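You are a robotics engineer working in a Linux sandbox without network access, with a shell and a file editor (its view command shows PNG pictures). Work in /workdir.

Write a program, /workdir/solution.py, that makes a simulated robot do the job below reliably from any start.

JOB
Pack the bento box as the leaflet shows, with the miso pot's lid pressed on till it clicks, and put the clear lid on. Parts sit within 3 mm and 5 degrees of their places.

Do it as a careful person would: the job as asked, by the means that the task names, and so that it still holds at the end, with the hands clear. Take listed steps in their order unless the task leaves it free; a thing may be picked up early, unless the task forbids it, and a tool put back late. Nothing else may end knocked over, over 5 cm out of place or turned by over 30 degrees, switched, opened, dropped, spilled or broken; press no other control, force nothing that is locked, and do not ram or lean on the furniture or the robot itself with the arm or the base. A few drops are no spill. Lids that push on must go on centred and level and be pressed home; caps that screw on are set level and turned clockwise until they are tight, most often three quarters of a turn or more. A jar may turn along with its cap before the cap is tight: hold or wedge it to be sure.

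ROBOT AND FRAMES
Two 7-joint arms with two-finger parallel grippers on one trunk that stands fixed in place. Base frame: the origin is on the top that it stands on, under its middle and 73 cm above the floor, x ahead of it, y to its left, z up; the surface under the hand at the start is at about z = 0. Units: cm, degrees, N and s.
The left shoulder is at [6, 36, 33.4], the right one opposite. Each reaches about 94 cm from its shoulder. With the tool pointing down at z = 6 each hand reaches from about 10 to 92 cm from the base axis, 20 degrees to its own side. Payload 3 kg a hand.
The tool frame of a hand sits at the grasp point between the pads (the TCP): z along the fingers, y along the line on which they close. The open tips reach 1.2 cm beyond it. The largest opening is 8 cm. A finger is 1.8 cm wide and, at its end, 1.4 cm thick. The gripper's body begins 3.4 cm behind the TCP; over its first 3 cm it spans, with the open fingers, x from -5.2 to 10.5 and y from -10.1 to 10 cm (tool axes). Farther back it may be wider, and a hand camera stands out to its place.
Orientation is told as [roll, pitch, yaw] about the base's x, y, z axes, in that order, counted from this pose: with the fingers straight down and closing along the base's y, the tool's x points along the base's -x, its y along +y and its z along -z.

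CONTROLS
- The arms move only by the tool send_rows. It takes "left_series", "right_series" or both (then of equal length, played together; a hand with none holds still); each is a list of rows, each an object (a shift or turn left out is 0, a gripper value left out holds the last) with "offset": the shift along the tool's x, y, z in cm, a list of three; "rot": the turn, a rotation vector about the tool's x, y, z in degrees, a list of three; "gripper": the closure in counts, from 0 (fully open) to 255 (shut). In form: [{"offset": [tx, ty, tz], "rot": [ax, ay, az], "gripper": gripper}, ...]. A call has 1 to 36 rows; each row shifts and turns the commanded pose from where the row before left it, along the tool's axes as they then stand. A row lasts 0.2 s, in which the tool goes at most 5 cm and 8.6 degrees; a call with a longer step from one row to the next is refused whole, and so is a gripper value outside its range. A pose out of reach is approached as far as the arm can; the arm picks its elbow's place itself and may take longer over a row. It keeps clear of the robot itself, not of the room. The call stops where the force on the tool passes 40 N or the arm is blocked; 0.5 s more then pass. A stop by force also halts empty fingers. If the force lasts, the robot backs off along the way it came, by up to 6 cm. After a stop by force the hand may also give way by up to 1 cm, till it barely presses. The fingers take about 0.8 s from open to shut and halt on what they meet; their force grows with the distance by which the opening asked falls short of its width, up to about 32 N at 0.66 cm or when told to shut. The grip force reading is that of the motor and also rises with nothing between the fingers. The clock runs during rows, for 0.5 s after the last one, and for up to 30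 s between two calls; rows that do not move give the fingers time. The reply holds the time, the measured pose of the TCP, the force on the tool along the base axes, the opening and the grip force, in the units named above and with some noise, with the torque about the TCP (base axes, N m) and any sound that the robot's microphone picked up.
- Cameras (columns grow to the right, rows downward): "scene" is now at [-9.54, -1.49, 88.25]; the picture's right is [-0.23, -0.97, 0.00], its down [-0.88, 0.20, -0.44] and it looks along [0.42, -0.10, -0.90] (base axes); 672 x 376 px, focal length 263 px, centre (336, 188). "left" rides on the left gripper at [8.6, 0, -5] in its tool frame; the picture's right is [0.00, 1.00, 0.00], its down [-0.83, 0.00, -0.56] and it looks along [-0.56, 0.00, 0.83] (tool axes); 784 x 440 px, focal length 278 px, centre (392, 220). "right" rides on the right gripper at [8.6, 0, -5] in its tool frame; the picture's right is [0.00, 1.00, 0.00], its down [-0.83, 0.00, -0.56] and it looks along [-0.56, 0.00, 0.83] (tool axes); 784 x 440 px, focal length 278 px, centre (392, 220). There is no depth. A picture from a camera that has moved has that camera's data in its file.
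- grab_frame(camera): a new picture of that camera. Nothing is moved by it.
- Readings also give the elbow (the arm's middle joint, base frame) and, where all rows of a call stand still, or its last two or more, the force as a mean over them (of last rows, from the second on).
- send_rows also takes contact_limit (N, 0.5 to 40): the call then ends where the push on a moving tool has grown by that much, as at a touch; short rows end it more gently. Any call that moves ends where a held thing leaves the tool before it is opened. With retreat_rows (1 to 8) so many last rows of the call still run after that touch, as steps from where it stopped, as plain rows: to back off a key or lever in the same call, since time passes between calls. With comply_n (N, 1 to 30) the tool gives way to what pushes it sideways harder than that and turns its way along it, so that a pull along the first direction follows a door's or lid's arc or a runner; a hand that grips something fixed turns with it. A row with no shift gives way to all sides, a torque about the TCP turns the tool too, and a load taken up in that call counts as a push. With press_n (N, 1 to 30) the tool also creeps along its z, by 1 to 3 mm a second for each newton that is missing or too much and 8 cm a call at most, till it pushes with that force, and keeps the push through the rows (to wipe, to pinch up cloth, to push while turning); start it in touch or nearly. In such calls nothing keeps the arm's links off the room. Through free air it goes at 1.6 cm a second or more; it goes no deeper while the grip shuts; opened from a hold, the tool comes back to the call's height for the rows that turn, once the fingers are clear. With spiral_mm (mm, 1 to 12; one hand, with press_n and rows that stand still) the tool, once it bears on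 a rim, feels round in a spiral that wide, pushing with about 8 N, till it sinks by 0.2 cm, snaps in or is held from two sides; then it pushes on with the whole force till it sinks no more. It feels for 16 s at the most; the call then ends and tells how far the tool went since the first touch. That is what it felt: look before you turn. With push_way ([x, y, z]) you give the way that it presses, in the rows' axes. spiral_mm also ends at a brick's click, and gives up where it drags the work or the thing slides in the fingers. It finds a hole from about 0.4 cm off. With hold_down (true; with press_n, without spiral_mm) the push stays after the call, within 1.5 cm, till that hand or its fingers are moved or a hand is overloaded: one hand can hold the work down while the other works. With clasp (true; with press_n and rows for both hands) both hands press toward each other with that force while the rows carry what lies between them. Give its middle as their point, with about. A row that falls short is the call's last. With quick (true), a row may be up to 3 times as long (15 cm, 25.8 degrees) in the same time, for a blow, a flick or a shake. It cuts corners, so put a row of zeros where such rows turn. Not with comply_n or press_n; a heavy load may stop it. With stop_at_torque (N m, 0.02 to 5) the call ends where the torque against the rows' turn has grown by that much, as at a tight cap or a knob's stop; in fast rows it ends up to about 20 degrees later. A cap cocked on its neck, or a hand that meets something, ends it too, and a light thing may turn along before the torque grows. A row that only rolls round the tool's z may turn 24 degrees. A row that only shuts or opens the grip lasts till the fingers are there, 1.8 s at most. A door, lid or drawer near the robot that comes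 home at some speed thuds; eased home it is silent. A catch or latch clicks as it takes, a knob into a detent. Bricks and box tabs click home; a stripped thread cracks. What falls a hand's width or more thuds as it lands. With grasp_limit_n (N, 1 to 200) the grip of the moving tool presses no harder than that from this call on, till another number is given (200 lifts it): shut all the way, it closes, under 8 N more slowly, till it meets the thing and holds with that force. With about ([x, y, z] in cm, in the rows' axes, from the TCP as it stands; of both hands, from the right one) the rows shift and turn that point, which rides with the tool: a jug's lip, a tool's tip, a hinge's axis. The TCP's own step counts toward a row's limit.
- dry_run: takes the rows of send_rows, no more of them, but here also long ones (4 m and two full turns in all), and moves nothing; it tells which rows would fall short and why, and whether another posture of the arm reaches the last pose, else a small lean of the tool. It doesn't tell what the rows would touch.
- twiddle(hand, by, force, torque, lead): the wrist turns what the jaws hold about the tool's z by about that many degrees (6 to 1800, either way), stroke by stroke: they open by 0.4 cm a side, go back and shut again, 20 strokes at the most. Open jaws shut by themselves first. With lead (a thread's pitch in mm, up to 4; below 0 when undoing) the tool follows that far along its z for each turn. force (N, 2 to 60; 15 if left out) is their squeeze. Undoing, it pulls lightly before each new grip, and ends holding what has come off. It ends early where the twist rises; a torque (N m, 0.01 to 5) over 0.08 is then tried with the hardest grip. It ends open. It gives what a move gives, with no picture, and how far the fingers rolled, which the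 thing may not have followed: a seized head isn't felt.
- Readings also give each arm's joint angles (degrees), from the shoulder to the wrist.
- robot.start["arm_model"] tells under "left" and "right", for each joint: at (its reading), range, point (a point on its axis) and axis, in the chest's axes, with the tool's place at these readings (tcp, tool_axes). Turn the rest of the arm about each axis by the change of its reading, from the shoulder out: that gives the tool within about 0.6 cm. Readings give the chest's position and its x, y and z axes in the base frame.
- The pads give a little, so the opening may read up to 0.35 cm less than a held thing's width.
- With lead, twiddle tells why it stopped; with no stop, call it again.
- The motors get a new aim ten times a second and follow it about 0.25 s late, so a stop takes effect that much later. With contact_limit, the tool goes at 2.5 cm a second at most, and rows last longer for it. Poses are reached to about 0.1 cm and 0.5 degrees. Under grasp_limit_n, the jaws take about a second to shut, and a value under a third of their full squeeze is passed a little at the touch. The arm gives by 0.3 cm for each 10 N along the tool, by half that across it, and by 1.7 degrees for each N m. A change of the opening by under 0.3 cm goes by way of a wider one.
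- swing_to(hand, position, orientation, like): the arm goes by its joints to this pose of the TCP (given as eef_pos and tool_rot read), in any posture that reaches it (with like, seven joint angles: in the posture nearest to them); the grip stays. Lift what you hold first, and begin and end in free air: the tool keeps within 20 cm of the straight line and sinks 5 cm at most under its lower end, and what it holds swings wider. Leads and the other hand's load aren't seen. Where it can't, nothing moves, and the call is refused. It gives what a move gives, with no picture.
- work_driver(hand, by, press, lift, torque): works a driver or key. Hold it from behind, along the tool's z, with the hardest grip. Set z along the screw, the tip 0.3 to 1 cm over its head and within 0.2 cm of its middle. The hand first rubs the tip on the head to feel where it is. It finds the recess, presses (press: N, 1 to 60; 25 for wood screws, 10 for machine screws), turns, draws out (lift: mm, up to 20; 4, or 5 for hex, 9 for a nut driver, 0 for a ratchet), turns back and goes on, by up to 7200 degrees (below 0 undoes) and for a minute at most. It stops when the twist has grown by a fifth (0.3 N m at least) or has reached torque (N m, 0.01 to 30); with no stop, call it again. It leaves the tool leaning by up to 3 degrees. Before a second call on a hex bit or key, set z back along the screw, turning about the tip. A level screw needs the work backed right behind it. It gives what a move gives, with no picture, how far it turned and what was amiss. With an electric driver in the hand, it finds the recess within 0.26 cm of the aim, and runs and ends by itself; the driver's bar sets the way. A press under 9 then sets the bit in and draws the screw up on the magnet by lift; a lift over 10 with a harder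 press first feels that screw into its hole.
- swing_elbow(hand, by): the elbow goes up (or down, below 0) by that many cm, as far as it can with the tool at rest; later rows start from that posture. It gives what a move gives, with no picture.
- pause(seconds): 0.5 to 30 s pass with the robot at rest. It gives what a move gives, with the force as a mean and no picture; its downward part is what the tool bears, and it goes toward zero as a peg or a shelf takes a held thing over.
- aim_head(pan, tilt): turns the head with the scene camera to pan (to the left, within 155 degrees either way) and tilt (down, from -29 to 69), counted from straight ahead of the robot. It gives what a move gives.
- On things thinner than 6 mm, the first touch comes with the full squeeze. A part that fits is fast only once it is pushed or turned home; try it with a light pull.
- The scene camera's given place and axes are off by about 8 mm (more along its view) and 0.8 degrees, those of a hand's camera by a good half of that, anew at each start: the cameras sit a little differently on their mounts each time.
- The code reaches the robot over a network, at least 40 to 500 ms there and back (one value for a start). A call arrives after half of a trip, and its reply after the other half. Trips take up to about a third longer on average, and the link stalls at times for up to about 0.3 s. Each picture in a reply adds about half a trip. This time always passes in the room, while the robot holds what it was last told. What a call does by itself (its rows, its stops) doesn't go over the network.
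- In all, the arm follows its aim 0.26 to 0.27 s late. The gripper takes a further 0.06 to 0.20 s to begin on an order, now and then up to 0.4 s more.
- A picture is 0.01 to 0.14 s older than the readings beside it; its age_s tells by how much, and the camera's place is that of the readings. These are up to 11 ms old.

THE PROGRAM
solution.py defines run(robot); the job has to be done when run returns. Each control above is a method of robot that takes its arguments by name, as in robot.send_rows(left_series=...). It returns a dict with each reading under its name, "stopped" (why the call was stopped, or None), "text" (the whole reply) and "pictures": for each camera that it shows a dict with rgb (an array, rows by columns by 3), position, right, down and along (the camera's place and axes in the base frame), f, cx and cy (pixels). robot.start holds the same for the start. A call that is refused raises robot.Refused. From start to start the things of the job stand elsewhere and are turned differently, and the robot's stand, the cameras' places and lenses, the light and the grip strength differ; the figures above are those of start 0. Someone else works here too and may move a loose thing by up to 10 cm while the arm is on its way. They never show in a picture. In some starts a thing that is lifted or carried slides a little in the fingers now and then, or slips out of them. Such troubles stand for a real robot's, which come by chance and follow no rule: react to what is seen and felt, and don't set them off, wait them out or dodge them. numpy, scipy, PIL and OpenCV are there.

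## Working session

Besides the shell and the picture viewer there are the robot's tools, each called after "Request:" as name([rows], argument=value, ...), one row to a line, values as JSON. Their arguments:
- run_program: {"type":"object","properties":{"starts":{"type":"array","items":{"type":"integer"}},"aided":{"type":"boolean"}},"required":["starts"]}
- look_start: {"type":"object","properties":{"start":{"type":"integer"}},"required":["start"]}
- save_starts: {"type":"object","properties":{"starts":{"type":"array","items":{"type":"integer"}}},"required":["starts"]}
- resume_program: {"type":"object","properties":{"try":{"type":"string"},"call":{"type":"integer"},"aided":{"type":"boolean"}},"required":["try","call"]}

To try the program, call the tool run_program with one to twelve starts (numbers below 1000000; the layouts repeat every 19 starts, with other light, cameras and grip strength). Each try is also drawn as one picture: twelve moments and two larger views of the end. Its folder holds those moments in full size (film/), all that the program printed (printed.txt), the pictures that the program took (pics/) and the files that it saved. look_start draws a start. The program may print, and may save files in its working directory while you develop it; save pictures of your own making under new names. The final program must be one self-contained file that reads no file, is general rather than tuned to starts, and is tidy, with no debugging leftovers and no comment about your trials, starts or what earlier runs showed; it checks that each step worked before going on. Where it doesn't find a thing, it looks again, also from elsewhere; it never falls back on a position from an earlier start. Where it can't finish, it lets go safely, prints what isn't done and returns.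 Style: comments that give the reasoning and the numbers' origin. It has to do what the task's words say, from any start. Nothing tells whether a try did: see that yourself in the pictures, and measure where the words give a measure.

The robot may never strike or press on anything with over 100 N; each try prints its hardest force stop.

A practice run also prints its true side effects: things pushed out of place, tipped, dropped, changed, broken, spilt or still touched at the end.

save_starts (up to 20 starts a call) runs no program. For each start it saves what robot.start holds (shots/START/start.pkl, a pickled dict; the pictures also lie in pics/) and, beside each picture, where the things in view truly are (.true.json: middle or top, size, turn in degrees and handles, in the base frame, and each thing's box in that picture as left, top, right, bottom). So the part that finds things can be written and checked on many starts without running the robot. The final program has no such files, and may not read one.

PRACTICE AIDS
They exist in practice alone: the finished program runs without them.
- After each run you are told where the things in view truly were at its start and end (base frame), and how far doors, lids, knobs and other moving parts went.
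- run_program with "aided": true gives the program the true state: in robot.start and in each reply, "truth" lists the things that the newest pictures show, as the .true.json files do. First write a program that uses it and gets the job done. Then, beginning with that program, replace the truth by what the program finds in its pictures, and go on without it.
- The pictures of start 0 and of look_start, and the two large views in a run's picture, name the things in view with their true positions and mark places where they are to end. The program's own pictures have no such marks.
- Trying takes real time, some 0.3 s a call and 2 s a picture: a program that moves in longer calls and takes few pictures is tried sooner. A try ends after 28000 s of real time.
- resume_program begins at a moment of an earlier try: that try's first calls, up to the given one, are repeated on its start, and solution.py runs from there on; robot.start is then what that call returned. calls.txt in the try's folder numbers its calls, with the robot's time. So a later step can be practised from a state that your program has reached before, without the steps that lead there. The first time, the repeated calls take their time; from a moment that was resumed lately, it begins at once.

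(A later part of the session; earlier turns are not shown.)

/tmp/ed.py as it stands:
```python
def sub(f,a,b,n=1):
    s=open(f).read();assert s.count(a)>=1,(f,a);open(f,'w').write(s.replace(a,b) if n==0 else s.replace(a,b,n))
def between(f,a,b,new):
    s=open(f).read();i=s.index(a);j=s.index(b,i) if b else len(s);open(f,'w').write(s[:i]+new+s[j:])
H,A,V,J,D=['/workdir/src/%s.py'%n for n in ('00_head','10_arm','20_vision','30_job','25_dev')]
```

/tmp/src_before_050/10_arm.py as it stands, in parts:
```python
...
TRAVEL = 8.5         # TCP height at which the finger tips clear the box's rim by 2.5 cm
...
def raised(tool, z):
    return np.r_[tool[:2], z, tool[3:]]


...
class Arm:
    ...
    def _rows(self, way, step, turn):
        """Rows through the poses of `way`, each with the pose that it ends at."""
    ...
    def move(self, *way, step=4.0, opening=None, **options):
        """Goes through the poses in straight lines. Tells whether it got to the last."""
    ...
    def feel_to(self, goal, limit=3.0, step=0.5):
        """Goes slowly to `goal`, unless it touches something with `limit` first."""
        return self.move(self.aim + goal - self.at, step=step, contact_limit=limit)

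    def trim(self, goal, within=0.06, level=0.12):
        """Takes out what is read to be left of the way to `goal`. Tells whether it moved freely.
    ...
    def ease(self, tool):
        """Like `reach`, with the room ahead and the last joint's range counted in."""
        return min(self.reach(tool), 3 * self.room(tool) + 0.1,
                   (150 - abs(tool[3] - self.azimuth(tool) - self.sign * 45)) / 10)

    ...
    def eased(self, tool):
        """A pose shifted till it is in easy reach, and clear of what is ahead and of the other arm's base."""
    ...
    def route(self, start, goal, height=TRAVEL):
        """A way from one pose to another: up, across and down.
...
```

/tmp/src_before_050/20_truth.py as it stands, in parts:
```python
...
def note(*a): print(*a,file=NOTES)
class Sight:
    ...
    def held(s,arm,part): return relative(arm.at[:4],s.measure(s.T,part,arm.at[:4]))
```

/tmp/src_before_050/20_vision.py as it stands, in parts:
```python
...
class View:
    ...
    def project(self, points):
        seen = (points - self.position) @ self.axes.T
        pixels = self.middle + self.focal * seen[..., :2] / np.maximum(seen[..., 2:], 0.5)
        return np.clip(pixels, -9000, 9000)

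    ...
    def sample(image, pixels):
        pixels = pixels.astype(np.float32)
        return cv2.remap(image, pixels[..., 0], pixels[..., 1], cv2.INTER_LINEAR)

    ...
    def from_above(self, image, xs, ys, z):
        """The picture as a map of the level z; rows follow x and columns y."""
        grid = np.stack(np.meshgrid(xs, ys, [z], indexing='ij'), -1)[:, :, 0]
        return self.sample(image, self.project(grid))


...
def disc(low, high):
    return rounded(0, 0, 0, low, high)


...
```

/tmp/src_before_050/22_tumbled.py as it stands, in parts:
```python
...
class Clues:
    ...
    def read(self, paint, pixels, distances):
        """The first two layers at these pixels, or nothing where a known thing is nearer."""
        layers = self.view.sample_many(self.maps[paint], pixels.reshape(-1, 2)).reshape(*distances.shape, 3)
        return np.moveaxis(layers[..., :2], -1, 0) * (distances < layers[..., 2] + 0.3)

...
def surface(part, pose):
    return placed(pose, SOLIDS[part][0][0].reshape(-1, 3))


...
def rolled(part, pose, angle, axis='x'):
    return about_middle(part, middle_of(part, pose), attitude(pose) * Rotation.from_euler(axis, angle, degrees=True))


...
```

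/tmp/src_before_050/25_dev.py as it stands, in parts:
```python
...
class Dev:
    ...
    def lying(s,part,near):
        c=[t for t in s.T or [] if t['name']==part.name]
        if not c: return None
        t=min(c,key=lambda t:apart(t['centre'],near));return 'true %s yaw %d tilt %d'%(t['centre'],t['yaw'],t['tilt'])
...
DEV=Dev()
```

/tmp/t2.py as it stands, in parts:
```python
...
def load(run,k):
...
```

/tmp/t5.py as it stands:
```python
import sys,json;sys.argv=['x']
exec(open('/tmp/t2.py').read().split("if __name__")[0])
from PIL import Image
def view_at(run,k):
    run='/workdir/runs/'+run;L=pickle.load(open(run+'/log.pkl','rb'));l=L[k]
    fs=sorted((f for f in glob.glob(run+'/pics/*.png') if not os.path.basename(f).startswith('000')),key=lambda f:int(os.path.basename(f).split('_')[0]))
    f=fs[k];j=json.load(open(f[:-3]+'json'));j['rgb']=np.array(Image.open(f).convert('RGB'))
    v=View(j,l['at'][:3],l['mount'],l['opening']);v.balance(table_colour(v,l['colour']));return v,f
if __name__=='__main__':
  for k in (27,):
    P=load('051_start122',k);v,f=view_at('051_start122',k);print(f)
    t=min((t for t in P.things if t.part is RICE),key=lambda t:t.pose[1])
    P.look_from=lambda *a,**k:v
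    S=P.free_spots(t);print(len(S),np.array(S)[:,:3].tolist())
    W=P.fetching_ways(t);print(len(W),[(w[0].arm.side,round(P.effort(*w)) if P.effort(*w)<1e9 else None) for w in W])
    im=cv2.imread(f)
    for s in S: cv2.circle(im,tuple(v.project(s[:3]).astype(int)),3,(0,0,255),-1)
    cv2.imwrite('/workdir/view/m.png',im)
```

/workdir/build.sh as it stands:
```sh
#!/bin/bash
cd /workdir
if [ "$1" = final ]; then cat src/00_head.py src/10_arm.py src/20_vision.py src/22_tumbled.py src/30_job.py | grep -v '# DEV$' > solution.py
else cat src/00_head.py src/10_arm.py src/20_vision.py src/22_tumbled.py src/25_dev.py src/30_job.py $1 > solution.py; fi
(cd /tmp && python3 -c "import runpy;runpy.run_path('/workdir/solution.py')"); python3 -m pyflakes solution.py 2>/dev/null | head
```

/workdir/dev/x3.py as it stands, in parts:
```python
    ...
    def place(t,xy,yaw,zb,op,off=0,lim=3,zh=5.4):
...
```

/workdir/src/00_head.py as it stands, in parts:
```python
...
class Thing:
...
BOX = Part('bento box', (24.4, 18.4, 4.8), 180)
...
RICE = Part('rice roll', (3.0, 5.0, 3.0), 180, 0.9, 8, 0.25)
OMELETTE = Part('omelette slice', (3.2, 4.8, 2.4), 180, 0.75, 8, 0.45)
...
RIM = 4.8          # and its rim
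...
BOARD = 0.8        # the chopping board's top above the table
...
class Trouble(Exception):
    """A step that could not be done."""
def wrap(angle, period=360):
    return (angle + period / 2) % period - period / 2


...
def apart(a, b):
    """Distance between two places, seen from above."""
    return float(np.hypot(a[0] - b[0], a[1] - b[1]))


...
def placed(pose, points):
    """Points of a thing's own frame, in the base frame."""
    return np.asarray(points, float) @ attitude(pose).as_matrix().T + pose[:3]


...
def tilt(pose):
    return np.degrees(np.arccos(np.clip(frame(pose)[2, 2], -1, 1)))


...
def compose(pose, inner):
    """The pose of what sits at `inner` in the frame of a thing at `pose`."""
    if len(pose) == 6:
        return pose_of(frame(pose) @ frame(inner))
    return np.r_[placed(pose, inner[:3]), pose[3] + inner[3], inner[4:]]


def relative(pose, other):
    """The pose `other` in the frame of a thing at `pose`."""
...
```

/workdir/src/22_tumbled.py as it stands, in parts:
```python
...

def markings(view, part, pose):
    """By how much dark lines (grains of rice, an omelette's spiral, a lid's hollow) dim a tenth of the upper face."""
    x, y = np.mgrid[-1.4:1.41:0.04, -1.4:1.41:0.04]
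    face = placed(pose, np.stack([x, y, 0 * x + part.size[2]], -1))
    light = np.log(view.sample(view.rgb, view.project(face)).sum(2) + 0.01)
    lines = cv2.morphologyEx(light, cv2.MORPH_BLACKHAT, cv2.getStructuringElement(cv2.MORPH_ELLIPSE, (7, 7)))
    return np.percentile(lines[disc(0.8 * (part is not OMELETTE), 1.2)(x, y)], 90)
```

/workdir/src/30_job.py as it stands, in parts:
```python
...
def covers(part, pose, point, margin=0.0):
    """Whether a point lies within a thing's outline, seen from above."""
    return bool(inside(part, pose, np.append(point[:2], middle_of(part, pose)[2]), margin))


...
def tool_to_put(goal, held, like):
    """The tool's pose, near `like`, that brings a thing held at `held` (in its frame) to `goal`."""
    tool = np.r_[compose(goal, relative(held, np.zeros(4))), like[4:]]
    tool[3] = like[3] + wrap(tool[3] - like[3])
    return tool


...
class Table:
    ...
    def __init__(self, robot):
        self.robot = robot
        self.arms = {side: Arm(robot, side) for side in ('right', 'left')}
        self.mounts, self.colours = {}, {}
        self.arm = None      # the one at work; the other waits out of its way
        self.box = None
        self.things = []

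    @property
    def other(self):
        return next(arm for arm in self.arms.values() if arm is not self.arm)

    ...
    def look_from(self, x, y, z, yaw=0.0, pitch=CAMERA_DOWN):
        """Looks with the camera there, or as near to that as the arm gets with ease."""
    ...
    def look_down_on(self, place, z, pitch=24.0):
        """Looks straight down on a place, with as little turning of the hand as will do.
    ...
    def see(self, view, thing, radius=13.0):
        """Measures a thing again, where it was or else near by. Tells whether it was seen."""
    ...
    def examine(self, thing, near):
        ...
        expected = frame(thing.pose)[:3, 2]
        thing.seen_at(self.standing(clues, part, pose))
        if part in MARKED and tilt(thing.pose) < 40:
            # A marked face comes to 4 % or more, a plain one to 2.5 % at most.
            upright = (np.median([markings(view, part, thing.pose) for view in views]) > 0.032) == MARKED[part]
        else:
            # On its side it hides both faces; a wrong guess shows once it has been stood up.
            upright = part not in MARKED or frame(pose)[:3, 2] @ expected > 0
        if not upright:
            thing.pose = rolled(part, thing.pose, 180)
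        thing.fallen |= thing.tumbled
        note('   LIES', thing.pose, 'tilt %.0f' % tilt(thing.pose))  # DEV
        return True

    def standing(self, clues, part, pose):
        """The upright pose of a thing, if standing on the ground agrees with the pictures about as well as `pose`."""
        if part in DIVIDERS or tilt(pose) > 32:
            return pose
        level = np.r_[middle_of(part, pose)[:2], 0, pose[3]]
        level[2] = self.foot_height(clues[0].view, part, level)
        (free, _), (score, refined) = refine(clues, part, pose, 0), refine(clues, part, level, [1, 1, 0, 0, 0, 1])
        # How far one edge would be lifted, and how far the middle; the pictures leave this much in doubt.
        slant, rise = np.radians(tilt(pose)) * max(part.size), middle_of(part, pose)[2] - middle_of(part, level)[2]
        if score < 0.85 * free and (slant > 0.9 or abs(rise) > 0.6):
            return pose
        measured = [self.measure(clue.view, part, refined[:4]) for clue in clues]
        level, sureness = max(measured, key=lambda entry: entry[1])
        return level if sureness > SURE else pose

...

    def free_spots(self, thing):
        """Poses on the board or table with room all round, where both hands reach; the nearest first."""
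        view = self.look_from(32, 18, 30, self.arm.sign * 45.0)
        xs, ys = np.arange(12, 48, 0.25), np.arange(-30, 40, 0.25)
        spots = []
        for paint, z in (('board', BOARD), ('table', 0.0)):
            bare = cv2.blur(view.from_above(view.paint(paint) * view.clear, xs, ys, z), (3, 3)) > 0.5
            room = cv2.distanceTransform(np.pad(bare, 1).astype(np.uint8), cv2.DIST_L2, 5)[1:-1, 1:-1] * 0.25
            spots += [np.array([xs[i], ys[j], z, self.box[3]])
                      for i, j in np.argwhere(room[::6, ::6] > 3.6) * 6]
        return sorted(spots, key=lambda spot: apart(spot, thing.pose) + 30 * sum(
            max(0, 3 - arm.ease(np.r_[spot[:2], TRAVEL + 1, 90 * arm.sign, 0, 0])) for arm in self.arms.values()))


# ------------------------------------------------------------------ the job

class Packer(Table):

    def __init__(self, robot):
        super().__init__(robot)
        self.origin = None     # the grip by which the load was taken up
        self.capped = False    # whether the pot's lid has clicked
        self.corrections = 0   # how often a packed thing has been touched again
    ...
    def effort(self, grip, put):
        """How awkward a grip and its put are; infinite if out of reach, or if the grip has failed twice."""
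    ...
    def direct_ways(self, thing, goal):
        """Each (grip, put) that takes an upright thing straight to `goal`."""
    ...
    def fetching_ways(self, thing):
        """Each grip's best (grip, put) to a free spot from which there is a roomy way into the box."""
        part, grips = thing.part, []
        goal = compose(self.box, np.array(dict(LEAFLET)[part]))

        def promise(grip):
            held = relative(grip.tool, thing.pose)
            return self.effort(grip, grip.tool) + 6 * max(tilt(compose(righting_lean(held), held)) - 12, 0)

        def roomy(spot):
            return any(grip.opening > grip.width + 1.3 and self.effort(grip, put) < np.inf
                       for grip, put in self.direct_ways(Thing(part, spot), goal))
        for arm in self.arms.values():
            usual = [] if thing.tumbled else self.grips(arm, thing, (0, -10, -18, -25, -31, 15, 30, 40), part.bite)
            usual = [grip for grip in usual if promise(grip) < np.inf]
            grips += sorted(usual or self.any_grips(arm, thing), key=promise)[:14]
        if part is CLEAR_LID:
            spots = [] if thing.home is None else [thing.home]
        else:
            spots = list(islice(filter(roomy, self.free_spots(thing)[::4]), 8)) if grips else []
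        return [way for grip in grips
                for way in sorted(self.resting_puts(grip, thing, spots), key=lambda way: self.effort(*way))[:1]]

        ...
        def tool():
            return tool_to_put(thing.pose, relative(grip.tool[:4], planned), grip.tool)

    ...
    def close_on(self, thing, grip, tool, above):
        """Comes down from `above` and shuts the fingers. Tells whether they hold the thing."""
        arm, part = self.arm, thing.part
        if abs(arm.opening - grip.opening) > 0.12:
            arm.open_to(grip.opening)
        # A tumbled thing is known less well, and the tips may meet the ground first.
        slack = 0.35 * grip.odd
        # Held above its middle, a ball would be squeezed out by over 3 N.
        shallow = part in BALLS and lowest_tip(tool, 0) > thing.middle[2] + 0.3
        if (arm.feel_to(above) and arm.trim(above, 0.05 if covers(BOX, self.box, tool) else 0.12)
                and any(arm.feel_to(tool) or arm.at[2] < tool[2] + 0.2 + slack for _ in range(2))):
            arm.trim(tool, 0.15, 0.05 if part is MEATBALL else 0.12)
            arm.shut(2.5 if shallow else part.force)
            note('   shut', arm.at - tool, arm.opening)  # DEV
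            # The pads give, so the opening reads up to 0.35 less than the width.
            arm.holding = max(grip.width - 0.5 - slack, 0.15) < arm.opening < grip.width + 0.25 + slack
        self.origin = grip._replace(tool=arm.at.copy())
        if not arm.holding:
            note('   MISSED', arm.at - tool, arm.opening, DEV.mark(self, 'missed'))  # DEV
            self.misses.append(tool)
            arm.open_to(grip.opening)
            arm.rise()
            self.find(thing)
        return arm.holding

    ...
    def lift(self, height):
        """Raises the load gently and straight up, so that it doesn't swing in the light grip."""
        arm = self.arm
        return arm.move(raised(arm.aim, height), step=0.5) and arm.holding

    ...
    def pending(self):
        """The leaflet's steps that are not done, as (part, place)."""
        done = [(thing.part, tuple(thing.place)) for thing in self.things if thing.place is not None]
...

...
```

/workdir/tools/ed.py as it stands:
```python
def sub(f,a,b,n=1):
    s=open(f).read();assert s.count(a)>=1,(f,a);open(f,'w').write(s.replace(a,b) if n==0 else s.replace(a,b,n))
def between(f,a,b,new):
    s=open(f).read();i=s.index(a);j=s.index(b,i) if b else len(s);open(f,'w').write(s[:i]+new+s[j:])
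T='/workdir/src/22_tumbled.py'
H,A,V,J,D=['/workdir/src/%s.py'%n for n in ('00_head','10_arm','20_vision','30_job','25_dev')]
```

View /workdir/view/m.png

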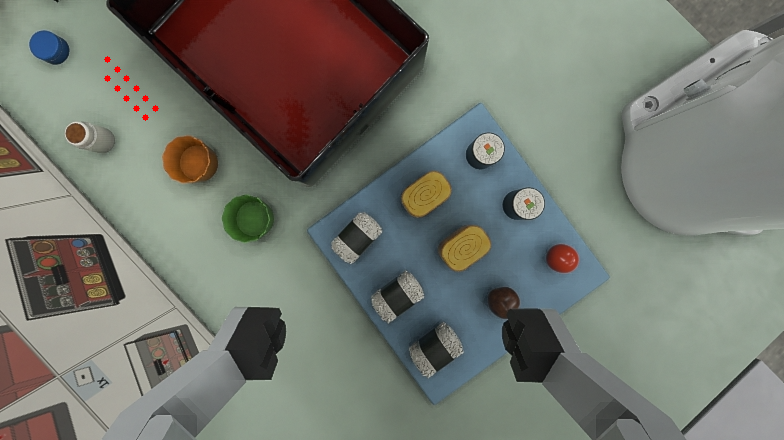

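```bash
cd /workdir; cp -r src /tmp/src_before_052; cat > /tmp/e5.py <<'E'
exec(open('/workdir/tools/ed.py').read())
between(J,'    def free_spots(self, thing):','# ------------------------------------------------------------------ the job','''    def free_spots(self, thing):
        """Poses on the board or table with room all round: near ones that both hands reach first, its own last."""
        view = self.look_from(32, 18, 30, self.arm.sign * 45.0)
        xs, ys = np.arange(7, 49, 0.25), np.arange(-30, 45, 0.25)
        own, spots = np.zeros_like(view.clear), []
        if thing.tumbled and not thing.part.large:
            cv2.fillConvexPoly(own, cv2.convexHull(view.project(surface(thing.part, thing.pose)).astype(np.int32)), 1)
            own = cv2.dilate(own, np.ones((11, 11)))
        for paint, z in (('board', BOARD), ('table', 0.0)):
            bare = cv2.blur(view.from_above((view.paint(paint) + own) * view.clear, xs, ys, z), (3, 3)) > 0.5
            room = cv2.distanceTransform(np.pad(bare, 1).astype(np.uint8), cv2.DIST_L2, 5)[1:-1, 1:-1] * 0.25
            spots += [np.array([xs[i], ys[j], z, self.box[3]]) for i, j in np.argwhere(room[::6, ::6] > 3.6) * 6]

        def remoteness(spot):
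            eases = (arm.ease(np.r_[spot[:2], TRAVEL + 1, 90 * arm.sign, 0, 0]) for arm in self.arms.values())
            distance = apart(spot, thing.middle)
            return distance + 40 * (distance < 4) + 30 * sum(max(0, 3 - ease) for ease in eases)
        # Where there are many, those next to each other tell nothing new.
        return sorted(spots, key=remoteness)[::min(len(spots) // 25 + 1, 4)]


''')
sub(J,'''            return any(grip.opening > grip.width + 1.3 and self.effort(grip, put) < np.inf
                       for grip, put in self.direct_ways(Thing(part, spot), goal))
''','''            thing.pose, pose = spot, thing.pose
            wide = any(grip.opening > grip.width + 1.3 and self.effort(grip, put) < np.inf
                       for grip, put in self.direct_ways(thing, goal))
            thing.pose = pose
            return wide
''',1)
sub(J,'self.free_spots(thing)[::4]','self.free_spots(thing)',1)
sub(T,'''def markings(view, part, pose):
    """By how much dark lines (grains of rice, an omelette's spiral, a lid's hollow) dim a tenth of the upper face."""
    x, y = np.mgrid[-1.4:1.41:0.04, -1.4:1.41:0.04]
    face = placed(pose, np.stack([x, y, 0 * x + part.size[2]], -1))
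    light = np.log(view.sample(view.rgb, view.project(face)).sum(2) + 0.01)
    lines = cv2.morphologyEx(light, cv2.MORPH_BLACKHAT, cv2.getStructuringElement(cv2.MORPH_ELLIPSE, (7, 7)))
    return np.percentile(lines[disc(0.8 * (part is not OMELETTE), 1.2)(x, y)], 90)
''','''def dark_lines(view, pose, x, y, height):
    """By how much fine lines dim each point of a grid on a thing's upper face."""
    face = placed(pose, np.stack([x, y, 0 * x + height], -1))
    light = np.log(view.sample(view.rgb, view.project(face)).sum(2) + 0.01)
    return cv2.morphologyEx(light, cv2.MORPH_BLACKHAT, cv2.getStructuringElement(cv2.MORPH_ELLIPSE, (7, 7)))


def markings(view, part, pose):
    """By how much dark lines (grains of rice, an omelette's spiral, a lid's hollow) dim a tenth of the upper face."""
    x, y = np.mgrid[-1.4:1.41:0.04, -1.4:1.41:0.04]
    return np.percentile(dark_lines(view, pose, x, y, part.size[2])[disc(0.8 * (part is not OMELETTE), 1.2)(x, y)], 90)


def grains(view, pose):
    """The pattern of the grains on a rice roll's upper face."""
    return cv2.GaussianBlur(dark_lines(view, pose, *np.mgrid[-1.1:1.11:0.04, -2.25:2.26:0.04], 2.9), (0, 0), 1)


def resemblance(pattern, other):
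    """How well the grains at both ends of two rice rolls correlate, either way round and shifted by up to 2 mm."""
    return max(np.mean([cv2.matchTemplate(turn[:, end], pattern[:, end][5:-5, 4:-4], cv2.TM_CCOEFF_NORMED).max()
                        for end in (slice(30), slice(-30, None))]) for turn in (other, other[::-1, ::-1].copy()))
''',1)
sub(J,'''        if not upright:
            thing.pose = rolled(part, thing.pose, 180)
''','''        if not upright:
            thing.pose = rolled(part, thing.pose, 180)
        elif part is RICE and not (thing.tumbled or self.top_up(thing)):
            # Turned on by a quarter each time, it comes to the right side within three goes.
            thing.pose = rolled(part, thing.pose, 90, 'y')
''',1)
sub(J,'''    def standing(self, clues, part, pose):
''','''    def top_up(self, roll):
        """Whether a rice roll lies on the side that it was served on. In doubt, it does.

        The rolls are moulded alike, so those that have never fallen show the grains of the top.
        """
        def pattern(thing):
            view = self.look_down_on(thing.pose, 16.5, 20)
            return [grains(view, thing.pose)] if self.see(view, thing, 2.0) else []
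        if not self.tops_of_rice:
            self.tops_of_rice = [top for other in self.things
                                 if other.part is RICE and not (other is roll or other.fallen) for top in pattern(other)]
        scores = [resemblance(top, own) for own in pattern(roll) for top in self.tops_of_rice]
        note('   GRAINS', np.array(scores), DEV.lying(RICE, roll.pose))  # DEV
        # The same side comes to 0.5 or more, another to 0.35 at most.
        return max(scores, default=1) > 0.43

    def standing(self, clues, part, pose):
''',1)
sub(J,'''        self.things = []

    @property
    def other''','''        self.things = []
        self.tops_of_rice = []

    @property
    def other''',1)
# the last stretch of an odd grip is slow, for the tips may meet the ground
sub(J,'''        if (arm.feel_to(above) and arm.trim(above, 0.05 if covers(BOX, self.box, tool) else 0.12)
                and any(arm.feel_to(tool) or arm.at[2] < tool[2] + 0.2 + slack for _ in range(2))):''',
'''        if (arm.feel_to(above) and arm.trim(above, 0.05 if covers(BOX, self.box, tool) else 0.12)
                and any(arm.feel_to(tool, step=0.5 - 0.3 * grip.odd) or arm.at[2] < tool[2] + 0.2 + slack
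                        for _ in range(2))):''',1)
E
python3 /tmp/e5.py; ./build.sh
cat > /tmp/t6.py <<'P'
exec(open('/tmp/t5.py').read().split("if __name__=='__main__':\n  for")[0])
for d in sorted(glob.glob('/workdir/runs/051*')+glob.glob('/workdir/runs/050*')+glob.glob('/workdir/runs/049*')):
    run=os.path.basename(d);L=pickle.load(open(d+'/log.pkl','rb'));out=[]
    ks=[k for k,l in enumerate(L) if l['tag']=='free_spots' and any(n=='rice roll' and not covers(BOX,l['box'],p) for n,p in l['things'])][:3]
    for k in ks:
        P=load(run,k);v,f=view_at(run,k);P.look_from=lambda *a,**k:v
        t=max((t for t in P.things if t.part is RICE and t.place is None),key=lambda t:t.tumbled)
        if not t.tumbled: t.pose=rolled(RICE,t.pose,90,'y')
        S=P.free_spots(t);t0=time.time();W=sorted(P.fetching_ways(t),key=lambda w:P.effort(*w));W=[w for w in W if P.effort(*w)<1e9]
        out.append((len(S),len(W),W and W[0][1][:2].round().tolist(),W and round(tilt(compose(W[0][1],relative(W[0][0].tool,t.pose)))),round(time.time()-t0)))
    if out: print(run,out)
P
python3 /tmp/t6.py
```

```text
049_start124 [(19, 28, [44.0, -10.0], 90, 5), (19, 4, [43.0, 18.0], 90, 3), (19, 28, [12.0, 10.0], 15, 6)]
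049_start127 [(28, 28, [41.0, 26.0], 12, 5)]
049_start129 [(25, 28, [16.0, 12.0], 21, 5)]
049_start130 [(22, 24, [42.0, 14.0], 37, 6), (21, 26, [40.0, 13.0], 38, 7), (23, 28, [40.0, 15.0], 0, 4)]
051_start122 [(22, 28, [13.0, 12.0], 20, 6), (21, 28, [45.0, 19.0], 12, 5), (23, 28, [45.0, 19.0], 26, 6)]
051_start123 [(25, 28, [16.0, 13.0], 31, 5), (31, 28, [14.0, 1.0], 16, 5), (31, 23, [14.0, 4.0], 17, 4)]
051_start128 [(20, 28, [44.0, 13.0], 21, 5), (20, 28, [44.0, 14.0], 41, 5), (20, 28, [45.0, 22.0], 11, 5)]
051_start133 [(25, 28, [38.0, 15.0], 38, 5), (25, 28, [41.0, 18.0], 6, 4), (25, 28, [43.0, 30.0], 28, 5)]
```

```bash
cd /workdir; cat > tools/exp_rice2.py <<'E'


class Dropper(Packer):
    def carry(self, part, held, place, put):
        arm, rng = self.arm, self.rng
        key = tuple(np.round(place[:2]))
        first = key not in self.done
        self.done.add(key)
        if not first or rng.random() > 0.7: return super().carry(part, held, place, put)
        height = RIM + 1.3 - held[2]
        self.lift(height)
        tool = tool_to_put(compose(self.box, place), held, put)
        rows = arm._rows(arm.route(arm.aim, raised(tool, height), height), 1.5, 6.5)
        k = int(len(rows) * rng.uniform(0.3, 1)) + 1
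        poses = [p.copy() for _, p in rows[:k + 3]]
        lean = np.array([0, 0, 0, 0, rng.choice([-30, 45, 50]), 0])
        for i, p in enumerate(poses):
            p += lean * min(1, (i + 1) / k)
            p[2] += 2.5 * min(1, (i + 1) / k)
            p[:] = arm.eased(p)
        if k > 1: arm.move(*poses[:k - 1], step=1.6)
        arm.holding = False
        note('   INJECT', part.name, arm.at)
        arm.move(*(poses[k - 1:] or [arm.aim]), step=1.6, opening=min(arm.opening + 1.0, 8))
        return None

    def advance(self):
        if self.pending()[0][0] is OMELETTE and not self.shaken: raise Trouble('enough')
        super().advance()


def run(robot):
    seed = int(abs(sum(robot.start['right_wrist_force']) * 1000 + robot.start['left_eef_pos'][0] * 100 + robot.start['right_eef_pos'][1]*100))
    robot = DEV.wrap(robot)
    packer = Dropper(robot); packer.rng = np.random.default_rng(seed); packer.done = {(0, 0)}
    for stage in (packer.pack, packer.withdraw):
        try:
            stage()
        except Exception as trouble:
            note(traceback.format_exc())
            print('Stopped:', trouble)
E
./build.sh tools/exp_rice2.py
```

```text
(no output)
```

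Request:
run_program(starts=[122,123,124,127,131,133], aided=true)

```text
start 122: the program ran to its end; ended at 394 s after 216 calls; force stops 0; side effects: none; picture: runs/052_start122/film.png
truly, at the start (base frame, cm): bento box middle [27.6, -3.3, 2.4], turned -88.0 degrees; long divider middle [50.1, -37.2, 2.9], turned -87.0 degrees; short divider middle [46.5, -37.4, 2.9], turned -87.0 degrees; rice roll middle [38.2, 29.8, 2.3], turned -99.0 degrees; rice roll middle [37.2, 23.4, 2.3], turned -99.0 degrees; rice roll middle [36.2, 17.0, 2.3], turned -99.0 degrees; omelette slice middle [29.1, 24.7, 2.0], turned -99.0 degrees; omelette slice middle [28.1, 18.3, 2.0], turned -99.0 degrees; sushi roll middle [21.9, 25.8, 2.1], turned -99.0 degrees; sushi roll middle [20.8, 19.4, 2.1], turned -99.0 degrees; cherry tomato middle [22.9, 32.4, 2.1], turned -99.0 degrees; meatball middle [30.1, 31.3, 2.2], turned -99.0 degrees; green side cup middle [42.8, 7.2, 1.0], turned -77.0 degrees; orange side cup middle [42.9, -1.3, 1.0], turned -112.0 degrees; miso pot middle [48.7, -10.6, 1.3], turned -73.0 degrees; bento lid middle [30.0, -35.8, 1.7], turned -99.0 degrees
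truly, at the end (base frame, cm): bento box middle [27.8, -3.2, 2.4], turned -88.0 degrees; long divider middle [27.8, -3.2, 2.4], turned -88.0 degrees; short divider middle [27.8, -3.2, 2.4], turned 2.0 degrees; rice roll middle [32.2, -0.7, 2.0], turned -87.0 degrees; rice roll middle [31.9, 6.6, 2.0], turned -88.0 degrees; rice roll middle [32.1, 3.0, 2.0], turned -88.0 degrees; omelette slice middle [29.1, 24.7, 2.0], turned -99.0 degrees; omelette slice middle [35.0, 18.1, 2.0], turned -97.0 degrees; sushi roll middle [21.9, 25.8, 2.1], turned -99.0 degrees; sushi roll middle [20.8, 19.4, 2.1], turned -99.0 degrees; cherry tomato middle [22.9, 32.4, 2.1], turned -99.0 degrees; meatball middle [30.1, 31.3, 2.2], turned -99.0 degrees; green side cup middle [42.8, 7.2, 1.0], turned -77.0 degrees; orange side cup middle [42.9, -1.3, 1.0], turned -112.0 degrees; miso pot middle [48.7, -10.6, 1.3], turned -73.0 degrees; bento lid middle [30.0, -35.8, 1.7], turned -99.0 degrees
Stopped: enough

start 123: the program ran to its end; ended at 1329 s after 764 calls; force stops 0; side effects: none; picture: runs/052_start123/film.png
truly, at the start (base frame, cm): bento box middle [29.4, -3.2, 2.4], turned -100.0 degrees; long divider middle [47.9, -37.8, 2.9], turned -64.0 degrees; short divider middle [44.7, -39.4, 2.9], turned -64.0 degrees; rice roll middle [41.3, 33.1, 2.3], turned -89.0 degrees; rice roll middle [41.4, 26.6, 2.3], turned -89.0 degrees; rice roll middle [41.5, 20.1, 2.3], turned -89.0 degrees; omelette slice middle [33.2, 26.5, 2.0], turned -89.0 degrees; omelette slice middle [33.3, 20.0, 2.0], turned -89.0 degrees; sushi roll middle [25.9, 26.4, 2.1], turned -89.0 degrees; sushi roll middle [26.0, 19.9, 2.1], turned -89.0 degrees; cherry tomato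 middle [25.8, 33.1, 2.1], turned -89.0 degrees; meatball middle [33.1, 33.2, 2.2], turned -89.0 degrees; green side cup middle [47.0, 7.6, 1.0], turned -98.0 degrees; orange side cup middle [49.1, -1.9, 1.0], turned -93.0 degrees; miso pot middle [47.6, -7.8, 1.3], turned -94.0 degrees; bento lid middle [24.2, -33.9, 1.7], turned -93.0 degrees
truly, at the end (base frame, cm): bento box middle [29.6, -2.9, 2.4], turned -100.0 degrees; long divider middle [29.6, -2.9, 2.4], turned -100.0 degrees; short divider middle [29.6, -2.9, 2.4], turned -10.0 degrees; rice roll middle [34.5, -1.4, 2.0], turned -100.0 degrees; rice roll middle [35.1, 2.0, 2.0], turned -101.0 degrees; rice roll middle [35.7, 5.7, 2.0], turned 79.0 degrees; omelette slice middle [33.2, 26.5, 2.0], turned -89.0 degrees; omelette slice middle [33.3, 20.0, 2.0], turned -89.0 degrees; sushi roll middle [25.9, 26.4, 2.1], turned -89.0 degrees; sushi roll middle [26.0, 19.9, 2.1], turned -89.0 degrees; cherry tomato middle [25.9, 33.1, 2.1], turned -89.0 degrees; meatball middle [33.2, 33.2, 2.2], turned -89.0 degrees; green side cup middle [47.0, 7.6, 1.0], turned -98.0 degrees; orange side cup middle [49.1, -1.9, 1.0], turned -93.0 degrees; miso pot middle [41.2, -7.2, 1.3], turned -94.0 degrees; bento lid middle [24.2, -33.9, 1.7], turned -93.0 degrees
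Stopped: enough

start 124: the program ran to its end; ended at 1724 s after 954 calls; force stops 0; side effects: none; picture: runs/052_start124/film.png
truly, at the start (base frame, cm): bento box middle [29.0, 5.7, 2.4], turned -82.0 degrees; long divider middle [45.5, -22.6, 2.9], turned -84.0 degrees; short divider middle [42.0, -23.0, 2.9], turned -84.0 degrees; rice roll middle [35.6, 42.3, 2.3], turned -84.0 degrees; rice roll middle [36.2, 35.8, 2.3], turned -84.0 degrees; rice roll middle [36.9, 29.3, 2.3], turned -84.0 degrees; omelette slice middle [28.1, 34.9, 2.0], turned -84.0 degrees; omelette slice middle [28.8, 28.5, 2.0], turned -84.0 degrees; sushi roll middle [20.8, 34.2, 2.1], turned -84.0 degrees; sushi roll middle [21.5, 27.7, 2.1], turned -84.0 degrees; green side cup middle [46.4, 19.3, 1.0], turned -107.0 degrees; orange side cup middle [46.2, 10.1, 1.0], turned -85.0 degrees; miso pot middle [44.3, 2.8, 1.3], turned -92.0 degrees; bento lid middle [23.2, -26.7, 1.7], turned -96.0 degrees; pot lid middle [46.8, -3.1, 0.6], turned 120.0 degrees; leaflet middle [64.0, 10.4, 13.3], turned -90.0 degrees
truly, at the end (base frame, cm): bento box middle [29.2, 5.9, 2.4], turned -83.0 degrees; long divider middle [29.1, 5.9, 2.4], turned -83.0 degrees; short divider middle [29.1, 6.0, 2.4], turned -172.0 degrees; rice roll middle [33.2, 8.9, 2.0], turned -82.0 degrees; rice roll middle [32.4, 16.0, 2.0], turned -83.0 degrees; rice roll middle [32.9, 12.4, 2.0], turned -83.0 degrees; omelette slice middle [27.2, 33.3, 2.0], turned -68.0 degrees; omelette slice middle [28.7, 28.8, 2.0], turned -79.0 degrees; sushi roll middle [21.0, 34.1, 2.1], turned -84.0 degrees; sushi roll middle [21.7, 27.7, 2.1], turned -84.0 degrees; meatball middle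 [27.6, 41.6, 2.2], turned -84.0 degrees; green side cup middle [46.4, 19.3, 1.0], turned -107.0 degrees; orange side cup middle [46.2, 10.1, 1.0], turned -85.0 degrees; miso pot middle [44.3, 2.8, 1.3], turned -92.0 degrees; bento lid middle [23.2, -26.7, 1.7], turned -96.0 degrees; pot lid middle [46.8, -3.1, 0.6], turned 120.0 degrees
Stopped: enough

start 127: the program ran to its end; ended at 835 s after 423 calls; force stops 0; side effects: none; picture: runs/052_start127/film.png
truly, at the start (base frame, cm): bento box middle [25.7, -4.0, 2.4], turned -82.0 degrees; long divider middle [49.1, -33.5, 2.9], turned -90.0 degrees; short divider middle [45.5, -33.5, 2.9], turned -90.0 degrees; rice roll middle [34.1, 32.0, 2.3], turned -99.0 degrees; rice roll middle [33.1, 25.6, 2.3], turned -99.0 degrees; rice roll middle [32.0, 19.1, 2.3], turned -99.0 degrees; omelette slice middle [25.0, 26.8, 2.0], turned -99.0 degrees; omelette slice middle [23.9, 20.4, 2.0], turned -99.0 degrees; sushi roll middle [17.7, 28.0, 2.1], turned -99.0 degrees; sushi roll middle [16.7, 21.6, 2.1], turned -99.0 degrees; cherry tomato middle [18.8, 34.6, 2.1], turned -99.0 degrees; meatball middle [26.0, 33.5, 2.2], turned -99.0 degrees; green side cup middle [46.0, 11.9, 1.0], turned -84.0 degrees; orange side cup middle [48.6, -0.6, 1.0], turned -90.0 degrees; miso pot middle [41.9, -7.6, 1.3], turned -74.0 degrees; bento lid middle [27.1, -35.4, 1.7], turned -120.0 degrees
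truly, at the end (base frame, cm): bento box middle [26.0, -3.6, 2.4], turned -83.0 degrees; long divider middle [26.0, -3.6, 2.4], turned -83.0 degrees; short divider middle [26.0, -3.6, 2.4], turned -173.0 degrees; rice roll middle [30.2, -0.6, 2.0], turned -83.0 degrees; rice roll middle [29.7, 2.7, 2.0], turned -82.0 degrees; rice roll middle [29.1, 6.5, 2.0], turned -83.0 degrees; omelette slice middle [24.9, 26.9, 2.0], turned -99.0 degrees; omelette slice middle [23.9, 20.5, 2.0], turned -99.0 degrees; sushi roll middle [17.7, 28.0, 2.1], turned -99.0 degrees; sushi roll middle [16.7, 21.6, 2.1], turned -99.0 degrees; cherry tomato middle [18.7, 34.6, 2.1], turned -99.0 degrees; meatball middle [26.0, 33.5, 2.2], turned -99.0 degrees; green side cup middle [46.0, 11.9, 1.0], turned -84.0 degrees; orange side cup middle [48.6, -0.6, 1.0], turned -90.0 degrees; miso pot middle [41.9, -7.6, 1.3], turned -74.0 degrees; bento lid middle [27.1, -35.4, 1.7], turned -120.0 degrees
Stopped: enough

start 131: the program ran to its end; ended at 753 s after 426 calls; force stops 0; side effects: none; picture: runs/052_start131/film.png
truly, at the start (base frame, cm): bento box middle [30.6, -14.2, 2.4], turned -92.0 degrees; long divider middle [52.1, -47.1, 2.9], turned -120.0 degrees; short divider middle [48.9, -45.3, 2.9], turned -120.0 degrees; rice roll middle [32.5, 20.5, 2.3], turned -103.0 degrees; rice roll middle [31.0, 14.1, 2.3], turned -103.0 degrees; rice roll middle [29.6, 7.8, 2.3], turned -103.0 degrees; omelette slice middle [23.0, 16.0, 2.0], turned -103.0 degrees; omelette slice middle [21.6, 9.6, 2.0], turned -103.0 degrees; sushi roll middle [15.9, 17.6, 2.1], turned -103.0 degrees; sushi roll middle [14.5, 11.3, 2.1], turned -103.0 degrees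; cherry tomato middle [17.4, 24.1, 2.1], turned -103.0 degrees; meatball middle [24.5, 22.5, 2.2], turned -103.0 degrees; green side cup middle [45.2, -2.9, 1.0], turned -93.0 degrees; orange side cup middle [45.3, -10.8, 1.0], turned -103.0 degrees; miso pot middle [43.7, -19.8, 1.3], turned -66.0 degrees; bento lid middle [30.2, -44.9, 1.7], turned -90.0 degrees
truly, at the end (base frame, cm): bento box middle [31.0, -13.9, 2.4], turned -92.0 degrees; long divider middle [31.0, -13.9, 2.4], turned -92.0 degrees; short divider middle [31.0, -14.0, 2.4], turned 178.0 degrees; rice roll middle [35.6, -11.6, 2.0], turned 88.0 degrees; rice roll middle [35.8, -8.1, 2.0], turned -92.0 degrees; rice roll middle [35.8, -4.5, 2.0], turned -92.0 degrees; omelette slice middle [23.0, 16.0, 2.0], turned -103.0 degrees; omelette slice middle [21.6, 9.6, 2.0], turned -103.0 degrees; sushi roll middle [15.9, 17.6, 2.1], turned -103.0 degrees; sushi roll middle [14.5, 11.3, 2.1], turned -103.0 degrees; cherry tomato middle [17.4, 24.1, 2.1], turned -103.0 degrees; meatball middle [24.5, 22.5, 2.2], turned -103.0 degrees; green side cup middle [45.2, -2.9, 1.0], turned -93.0 degrees; orange side cup middle [45.3, -10.8, 1.0], turned -103.0 degrees; miso pot middle [43.7, -19.8, 1.3], turned -66.0 degrees; bento lid middle [30.2, -44.9, 1.7], turned -90.0 degrees
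Stopped: enough

start 133: the program ran to its end; ended at 525 s after 325 calls; force stops 0; side effects: none; picture: runs/052_start133/film.png
truly, at the start (base frame, cm): bento box middle [30.8, -8.9, 2.4], turned -89.0 degrees; long divider middle [47.5, -44.8, 2.9], turned -118.0 degrees; short divider middle [44.4, -43.1, 2.9], turned -118.0 degrees; rice roll middle [29.2, 25.2, 2.3], turned -84.0 degrees; rice roll middle [29.9, 18.7, 2.3], turned -84.0 degrees; rice roll middle [30.7, 12.2, 2.3], turned -84.0 degrees; omelette slice middle [21.8, 17.8, 2.0], turned -84.0 degrees; omelette slice middle [22.5, 11.3, 2.0], turned -84.0 degrees; sushi roll middle [14.5, 17.0, 2.1], turned -84.0 degrees; sushi roll middle [15.3, 10.5, 2.1], turned -84.0 degrees; cherry tomato middle [13.8, 23.6, 2.1], turned -84.0 degrees; meatball middle [21.0, 24.4, 2.2], turned -84.0 degrees; green side cup middle [41.4, 9.4, 1.0], turned -74.0 degrees; orange side cup middle [44.4, -5.3, 1.0], turned -86.0 degrees; miso pot middle [41.4, -25.3, 1.3], turned -78.0 degrees; bento lid middle [23.9, -36.9, 1.7], turned -93.0 degrees
truly, at the end (base frame, cm): bento box middle [31.3, -8.7, 2.4], turned -89.0 degrees; long divider middle [31.3, -8.7, 2.4], turned -89.0 degrees; short divider middle [31.3, -8.7, 2.4], turned -179.0 degrees; rice roll middle [35.7, -6.2, 2.0], turned 91.0 degrees; rice roll middle [35.7, -2.6, 2.0], turned -88.0 degrees; rice roll middle [35.6, 0.9, 2.0], turned -89.0 degrees; omelette slice middle [21.8, 17.8, 2.0], turned -84.0 degrees; omelette slice middle [22.5, 11.3, 2.0], turned -84.0 degrees; sushi roll middle [14.5, 17.0, 2.1], turned -84.0 degrees; sushi roll middle [15.3, 10.5, 2.1], turned -84.0 degrees; cherry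 tomato middle [13.8, 23.6, 2.1], turned -84.0 degrees; meatball middle [21.0, 24.4, 2.2], turned -84.0 degrees; green side cup middle [41.4, 9.4, 1.0], turned -74.0 degrees; orange side cup middle [44.4, -5.3, 1.0], turned -86.0 degrees; miso pot middle [41.4, -25.3, 1.3], turned -78.0 degrees; bento lid middle [23.9, -36.9, 1.7], turned -93.0 degrees
Stopped: enough
```

```bash
cd /workdir; for s in 122 123 124 127 131 133; do echo == $s; grep -h "INJECT\|GRAINS\|RIGHTING\|LOST\|MISSED\|DRAG\|LIES\|RESULT rice" runs/052_start$s/notes.txt | sed -E 's/ +/ /g' | awk '/^RESULT/{r=r " " $(NF-2); next} /GRAINS/{sub(/true.*yaw/,"");print; next} /RIGHTING/{printf " R(%s %s end %s)", $2, $4, $NF; next} /LIES/{ if ($NF>0 && $NF!=90) printf " lies%s", $NF; next} {printf " %s", $1} END{print "\n final tilts", substr(r,length(r)-8)}'; done
```

```text
== 122
 INJECT LOST lies6 R(rice right end 0) GRAINS [0.81 0.83]  -88 tilt 0

 final tilts  0 0 0 0
== 123
 INJECT LOST GRAINS [0.28 0.27]  80 tilt 180
 R(rice right end 90) GRAINS [0.18 0.19]  -10 tilt 180
 R(rice right end 16) GRAINS [0.2 0.2]  -10 tilt 180
 R(rice right end 16) GRAINS [0.23 0.24]  -100 tilt 90
 R(rice right end 15) GRAINS [0.25 0.25]  -22 tilt 90
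 R(rice right end 21) GRAINS [0.2 0.19]  -9 tilt 90
 R(rice right end 16) GRAINS [0.2 0.26]  164 tilt 90
 R(rice right end 16) GRAINS [0.22 0.21]  172 tilt 90
 R(rice right end 21) GRAINS [0.24 0.24]  2 tilt 90
 R(rice right end 16) GRAINS [0.23 0.23]  91 tilt 90
 R(rice right end 16) LOST GRAINS [0.22 0.19]  -112 tilt 90
 R(rice left end 31) lies39 R(rice right end 3) lies42 R(rice right end 6) GRAINS [0.2 0.19]  -100 tilt 180
 R(rice left end 16) GRAINS [0.23 0.3 ]  142 tilt 90
 R(rice left end 21) GRAINS [0.49 0.47]  125 tilt 0
 INJECT LOST GRAINS [0.86 0.83]  -94 tilt 0
 R(rice right end 0)
 final tilts  0 0 0 0
== 124
 INJECT LOST GRAINS [0.17 0.22]  122 tilt 90
 R(rice left end 52) lies42 R(rice right end 0) GRAINS [0.67 0.7 ]  -37 tilt 0
 INJECT LOST GRAINS [0.23 0.22]  -48 tilt 90
 DRAG GRAINS [0.24 0.25]  113 tilt 90
 DRAG GRAINS [0.27 0.3 ]  123 tilt 90
 R(rice right end 26) GRAINS [0.25 0.28]  69 tilt 90
 R(rice left end 31) lies36 R(rice right end 0) GRAINS [0.16 0.2 ]  75 tilt 90
 R(rice right end 37) lies42 R(rice right end 2) GRAINS [0.25 0.23]
 R(rice left end 18) GRAINS [0.18 0.2 ]  98 tilt 90
 DRAG GRAINS [0.17 0.24]  -88 tilt 90
 R(rice right end 42) lies41 R(rice right end 3) GRAINS [0.84 0.85]  -81 tilt 0
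 INJECT LOST GRAINS [0.15 0.21]  100 tilt 90
 R(rice left end 14) GRAINS [0.22 0.22]  95 tilt 180
 R(rice left end 13) MISSED GRAINS [0.23 0.21]  95 tilt 180
 R(rice left end 14) GRAINS [0.19 0.24]  73 tilt 90
 R(rice left end 23) GRAINS [0.82 0.87]  -83 tilt 0

 final tilts 0 0 0 0 0
== 127
 INJECT LOST GRAINS [0.21 0.23]  -93 tilt 90
 R(rice right end 17) GRAINS [0.75 0.83]  -83 tilt 0
 INJECT LOST lies2 R(rice right end 0) GRAINS [0.23 0.24]  92 tilt 90
 R(rice right end 41) lies32 R(rice right end 0) GRAINS [0.19 0.22]  98 tilt 180
 R(rice left end 16) GRAINS [0.21 0.18]  97 tilt 90
 R(rice left end 16) GRAINS [0.66 0.8 ]  -83 tilt 0

 final tilts 0 0 0 0 0
== 131
 INJECT LOST lies43 DRAG lies40 DRAG GRAINS [0.18 0.21]  -93 tilt 45
 R(rice right end 90) lies36 DRAG lies32 R(rice right end 0) GRAINS [0.3 0.23]  87 tilt 90
 R(rice left end 16) GRAINS [0.79 0.76]  -92 tilt 0
 INJECT LOST lies87 R(rice right end 90) lies88 R(rice right end 26) GRAINS [0.79 0.73]  88 tilt 0

 final tilts 0 0 0 0 0
== 133
 INJECT LOST lies34 R(rice right end 0) lies40 DRAG GRAINS [0.23 0.2 ]  -103 tilt 45
 R(rice right end 90) lies42 R(rice right end 12) GRAINS [0.55 0.43]  92 tilt 0

 final tilts 0 0 0 0 0
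```

```bash
cd /workdir; grep -h "GRAINS\|RIGHTING\|LOST\|MISSED\|shut\|down \[" runs/052_start123/notes.txt | sed -E 's/ +/ /g' | sed -n 3,62p | cut -c1-150; grep -B3 "GRAINS \[0.49" runs/052_start123/notes.txt | cut -c1-150;  grep -B3 "GRAINS \[0.55" runs/052_start133/notes.txt | cut -c1-150
```

```text
 shut [-0. 0.01 0.01 -0.18 0. 0.1 ] 4.95
 LOST [ 35.37 5.66 11.95 80.2 -30.2 -0.1 ] 5.98
 GRAINS [0.28 0.27] true [34.6, -0.2, 2.0] yaw 80 tilt 180
RIGHTING rice roll right [ 34.66 -0.15 3.35 170.19 0. -0. ] 3.60 put [ 42.88 -14.19 3.4 79.91 -31.5 0. ] end tilt 90
 shut [-0.03 -0.01 0.03 0.01 0.1 0.1 ] 2.98
 down [ 0.03 -0.02 0.08 -0.01 0.1 -0.1 ]
 GRAINS [0.18 0.19] true [43.0, -13.7, 1.5] yaw -10 tilt 180
RIGHTING rice roll right [ 42.75 -13.64 2.02 -10.25 -30. 0. ] 6.60 put [14.57 10.91 2.05 79.95 44. 0. ] end tilt 16
 shut [ 0.1 -0.02 -0.11 -0.05 0.1 0.2 ] 4.98
 GRAINS [0.2 0.2] true [43.1, -13.8, 1.5] yaw -10 tilt 180
RIGHTING rice roll right [ 42.72 -13.72 2.02 -10.21 -30. 0. ] 6.60 put [16.07 12.41 2.05 79.94 44. 0. ] end tilt 16
 shut [ 0.02 -0.07 -0.02 0.11 0. 0. ] 4.99
 down [0.03 0.05 0.08 0.16 0.2 0.1 ]
 GRAINS [0.23 0.24] true [16.1, 12.7, 1.5] yaw -100 tilt 90
RIGHTING rice roll right [ 15.99 11.9 3. 80.37 -25. 0. ] 6.60 put [14.72 11.74 2.69 79.9 49.5 0. ] end tilt 15
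 shut [-0.08 0.06 0.05 -0.07 0.1 0. ] 4.96
 GRAINS [0.25 0.25] true [16.1, 12.8, 1.5] yaw -22 tilt 90
RIGHTING rice roll right [ 16.02 12.25 2.77 80.4 -20. -0. ] 6.60 put [14.68 11.51 2.53 79.9 49.5 0. ] end tilt 21
 shut [-0.11 -0.06 0.03 -0.1 -0.1 0.4 ] 4.96
 GRAINS [0.2 0.19] true [16.0, 12.9, 1.5] yaw -9 tilt 90
RIGHTING rice roll right [ 15.89 12.11 3. 80.34 -25. 0. ] 6.60 put [14.72 11.74 2.69 79.9 49.5 0. ] end tilt 16
 shut [-0.01 -0. -0.03 0.06 -0. -0. ] 4.97
 GRAINS [0.2 0.26] true [16.0, 12.8, 1.5] yaw 164 tilt 90
RIGHTING rice roll right [ 15.88 12.06 3. 80.61 -25. -0. ] 6.60 put [14.72 11.74 2.69 79.89 49.5 0. ] end tilt 16
 shut [ 0.03 0. 0. 0.19 -0.1 0. ] 4.95
 GRAINS [0.22 0.21] true [16.1, 12.8, 1.5] yaw 172 tilt 90
RIGHTING rice roll right [ 16.02 12.27 2.77 80.93 -20. 0. ] 6.60 put [14.68 11.51 2.53 79.9 49.5 0. ] end tilt 21
 shut [ 0.03 0.15 -0.06 -0.03 0.3 0.1 ] 4.96
 GRAINS [0.24 0.24] true [16.2, 13.0, 1.5] yaw 2 tilt 90
RIGHTING rice roll right [ 16.06 12.2 3. 80.59 -25. 0. ] 6.60 put [14.72 11.74 2.69 79.86 49.5 0. ] end tilt 16
 shut [ 0.06 0.06 0.05 0.21 0.3 -0.2 ] 4.96
 GRAINS [0.23 0.23] true [16.4, 12.9, 1.5] yaw 91 tilt 90
RIGHTING rice roll right [ 16.27 12.15 3. 81.16 -25. 0. ] 6.60 put [14.72 11.74 2.69 79.89 49.5 0. ] end tilt 16
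 shut [ 0. 0.03 -0.08 0.14 -0. -0. ] 4.96
 LOST [ 16.15 12.15 9.35 80.7 -17.2 0.4 ] 3.28
 GRAINS [0.22 0.19] true [20.0, 8.1, 1.5] yaw -112 tilt 90
RIGHTING rice roll left [ 20.08 8.01 2.09 -193.21 -10. 0. ] 6.60 put [ 11.42 11.55 2.11 -100.17 49.5 0. ] end tilt 31
 shut [ 0.03 -0.06 0.02 0.01 0. -0. ] 4.99
 down [ 0.03 -0. 0.06 -0.03 0.1 0. ]
RIGHTING rice roll right [11.62 12.37 1.51 79.7 9.39 -1.09] 6.60 put [ 11.54 0.03 1.48 35.01 -27. 0. ] end tilt 3
 shut [-0.1 -0.04 -0. -0.1 -0.19 -0.01] 4.98
 down [-0.13 0.04 2.57 -0.31 -0.3 0.1 ]
RIGHTING rice roll right [11.54 12.3 1.5 80.69 11.7 1.12] 6.60 put [ 41.51 21.04 2.26 79.92 -24. 0. ] end tilt 6
 shut [-0.04 0.04 0.03 -0.09 0. 0.08] 5.04
 down [-0.1 -0.01 0.03 -0.02 0. 0.1 ]
 GRAINS [0.2 0.19] true [41.4, 20.8, 2.3] yaw -100 tilt 180
RIGHTING rice roll left [ 41.49 21.26 3.52 -100.45 -25. 0. ] 6.60 put [ 41.32 18.49 3.29 -100.06 49.5 0. ] end tilt 16
 shut [ 0.08 0.01 0.13 0.25 -0.2 0. ] 5.00
 down [-0.05 -0.03 0.08 -0.24 -0.1 -0.4 ]
 GRAINS [0.23 0.3 ] true [41.4, 19.0, 2.3] yaw 142 tilt 90
RIGHTING rice roll left [ 41.43 19.14 2.58 -99.46 -20. 0. ] 6.60 put [ 41.63 20.81 2.64 -55.05 49.5 0. ] end tilt 21
 shut [-0.09 0. -0.06 -0.04 0.1 -0.3 ] 4.98
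 down [ 0.04 -0.07 0.08 0.25 0.2 0.2 ]
 GRAINS [0.49 0.47] true [42.0, 20.2, 2.3] yaw 125 tilt 0
 shut [-0.06 0.03 0. -0.25 0.1 0.1 ] 4.97
 down [ 0.04 0.03 0.2 0.07 0. -0.2 ]
 shut [ 0.03 -0.02 0.04 0.08 -0.1 0.2 ] 4.95
 LOST [ 37.54 11.56 11.97 84.5 -30. -0.2 ] 5.96
 GRAINS [0.86 0.83] true [39.0, 18.9, 2.3] yaw -94 tilt 0
RIGHTING rice roll right [ 39. 18.87 4.1 176.23 0. 0. ] 4.40 put [ 43. -18. 3.24 169.54 -0. 0. ] end tilt 0
   examine rice roll 0.81 [42.06 20.23  2.27] [-55.58   2.83  -1.33] tilt 3 true [42.0, 20.2, 2.3] yaw 125 tilt 0
   [pic 148 call 639 t 1145 pattern]
   see rice roll [ 42.04  20.22   0.8  125.09] 1.00 err [ 0.04  0.02 -0.    0.09]
   GRAINS [0.49 0.47] true [42.0, 20.2, 2.3] yaw 125 tilt 0
   examine rice roll 0.82 [40.17 32.89  1.45] [-86.78  -1.64   2.19] tilt 3 true [40.1, 32.9, 1.5] yaw 92 tilt 0
   [pic 67 call 262 t 436 pattern]
   see rice roll [40.15 32.89 -0.   92.37] 1.00 err [ 0.05 -0.01 -0.    0.37]
   GRAINS [0.55 0.43] true [40.1, 32.9, 1.5] yaw 92 tilt 0
```

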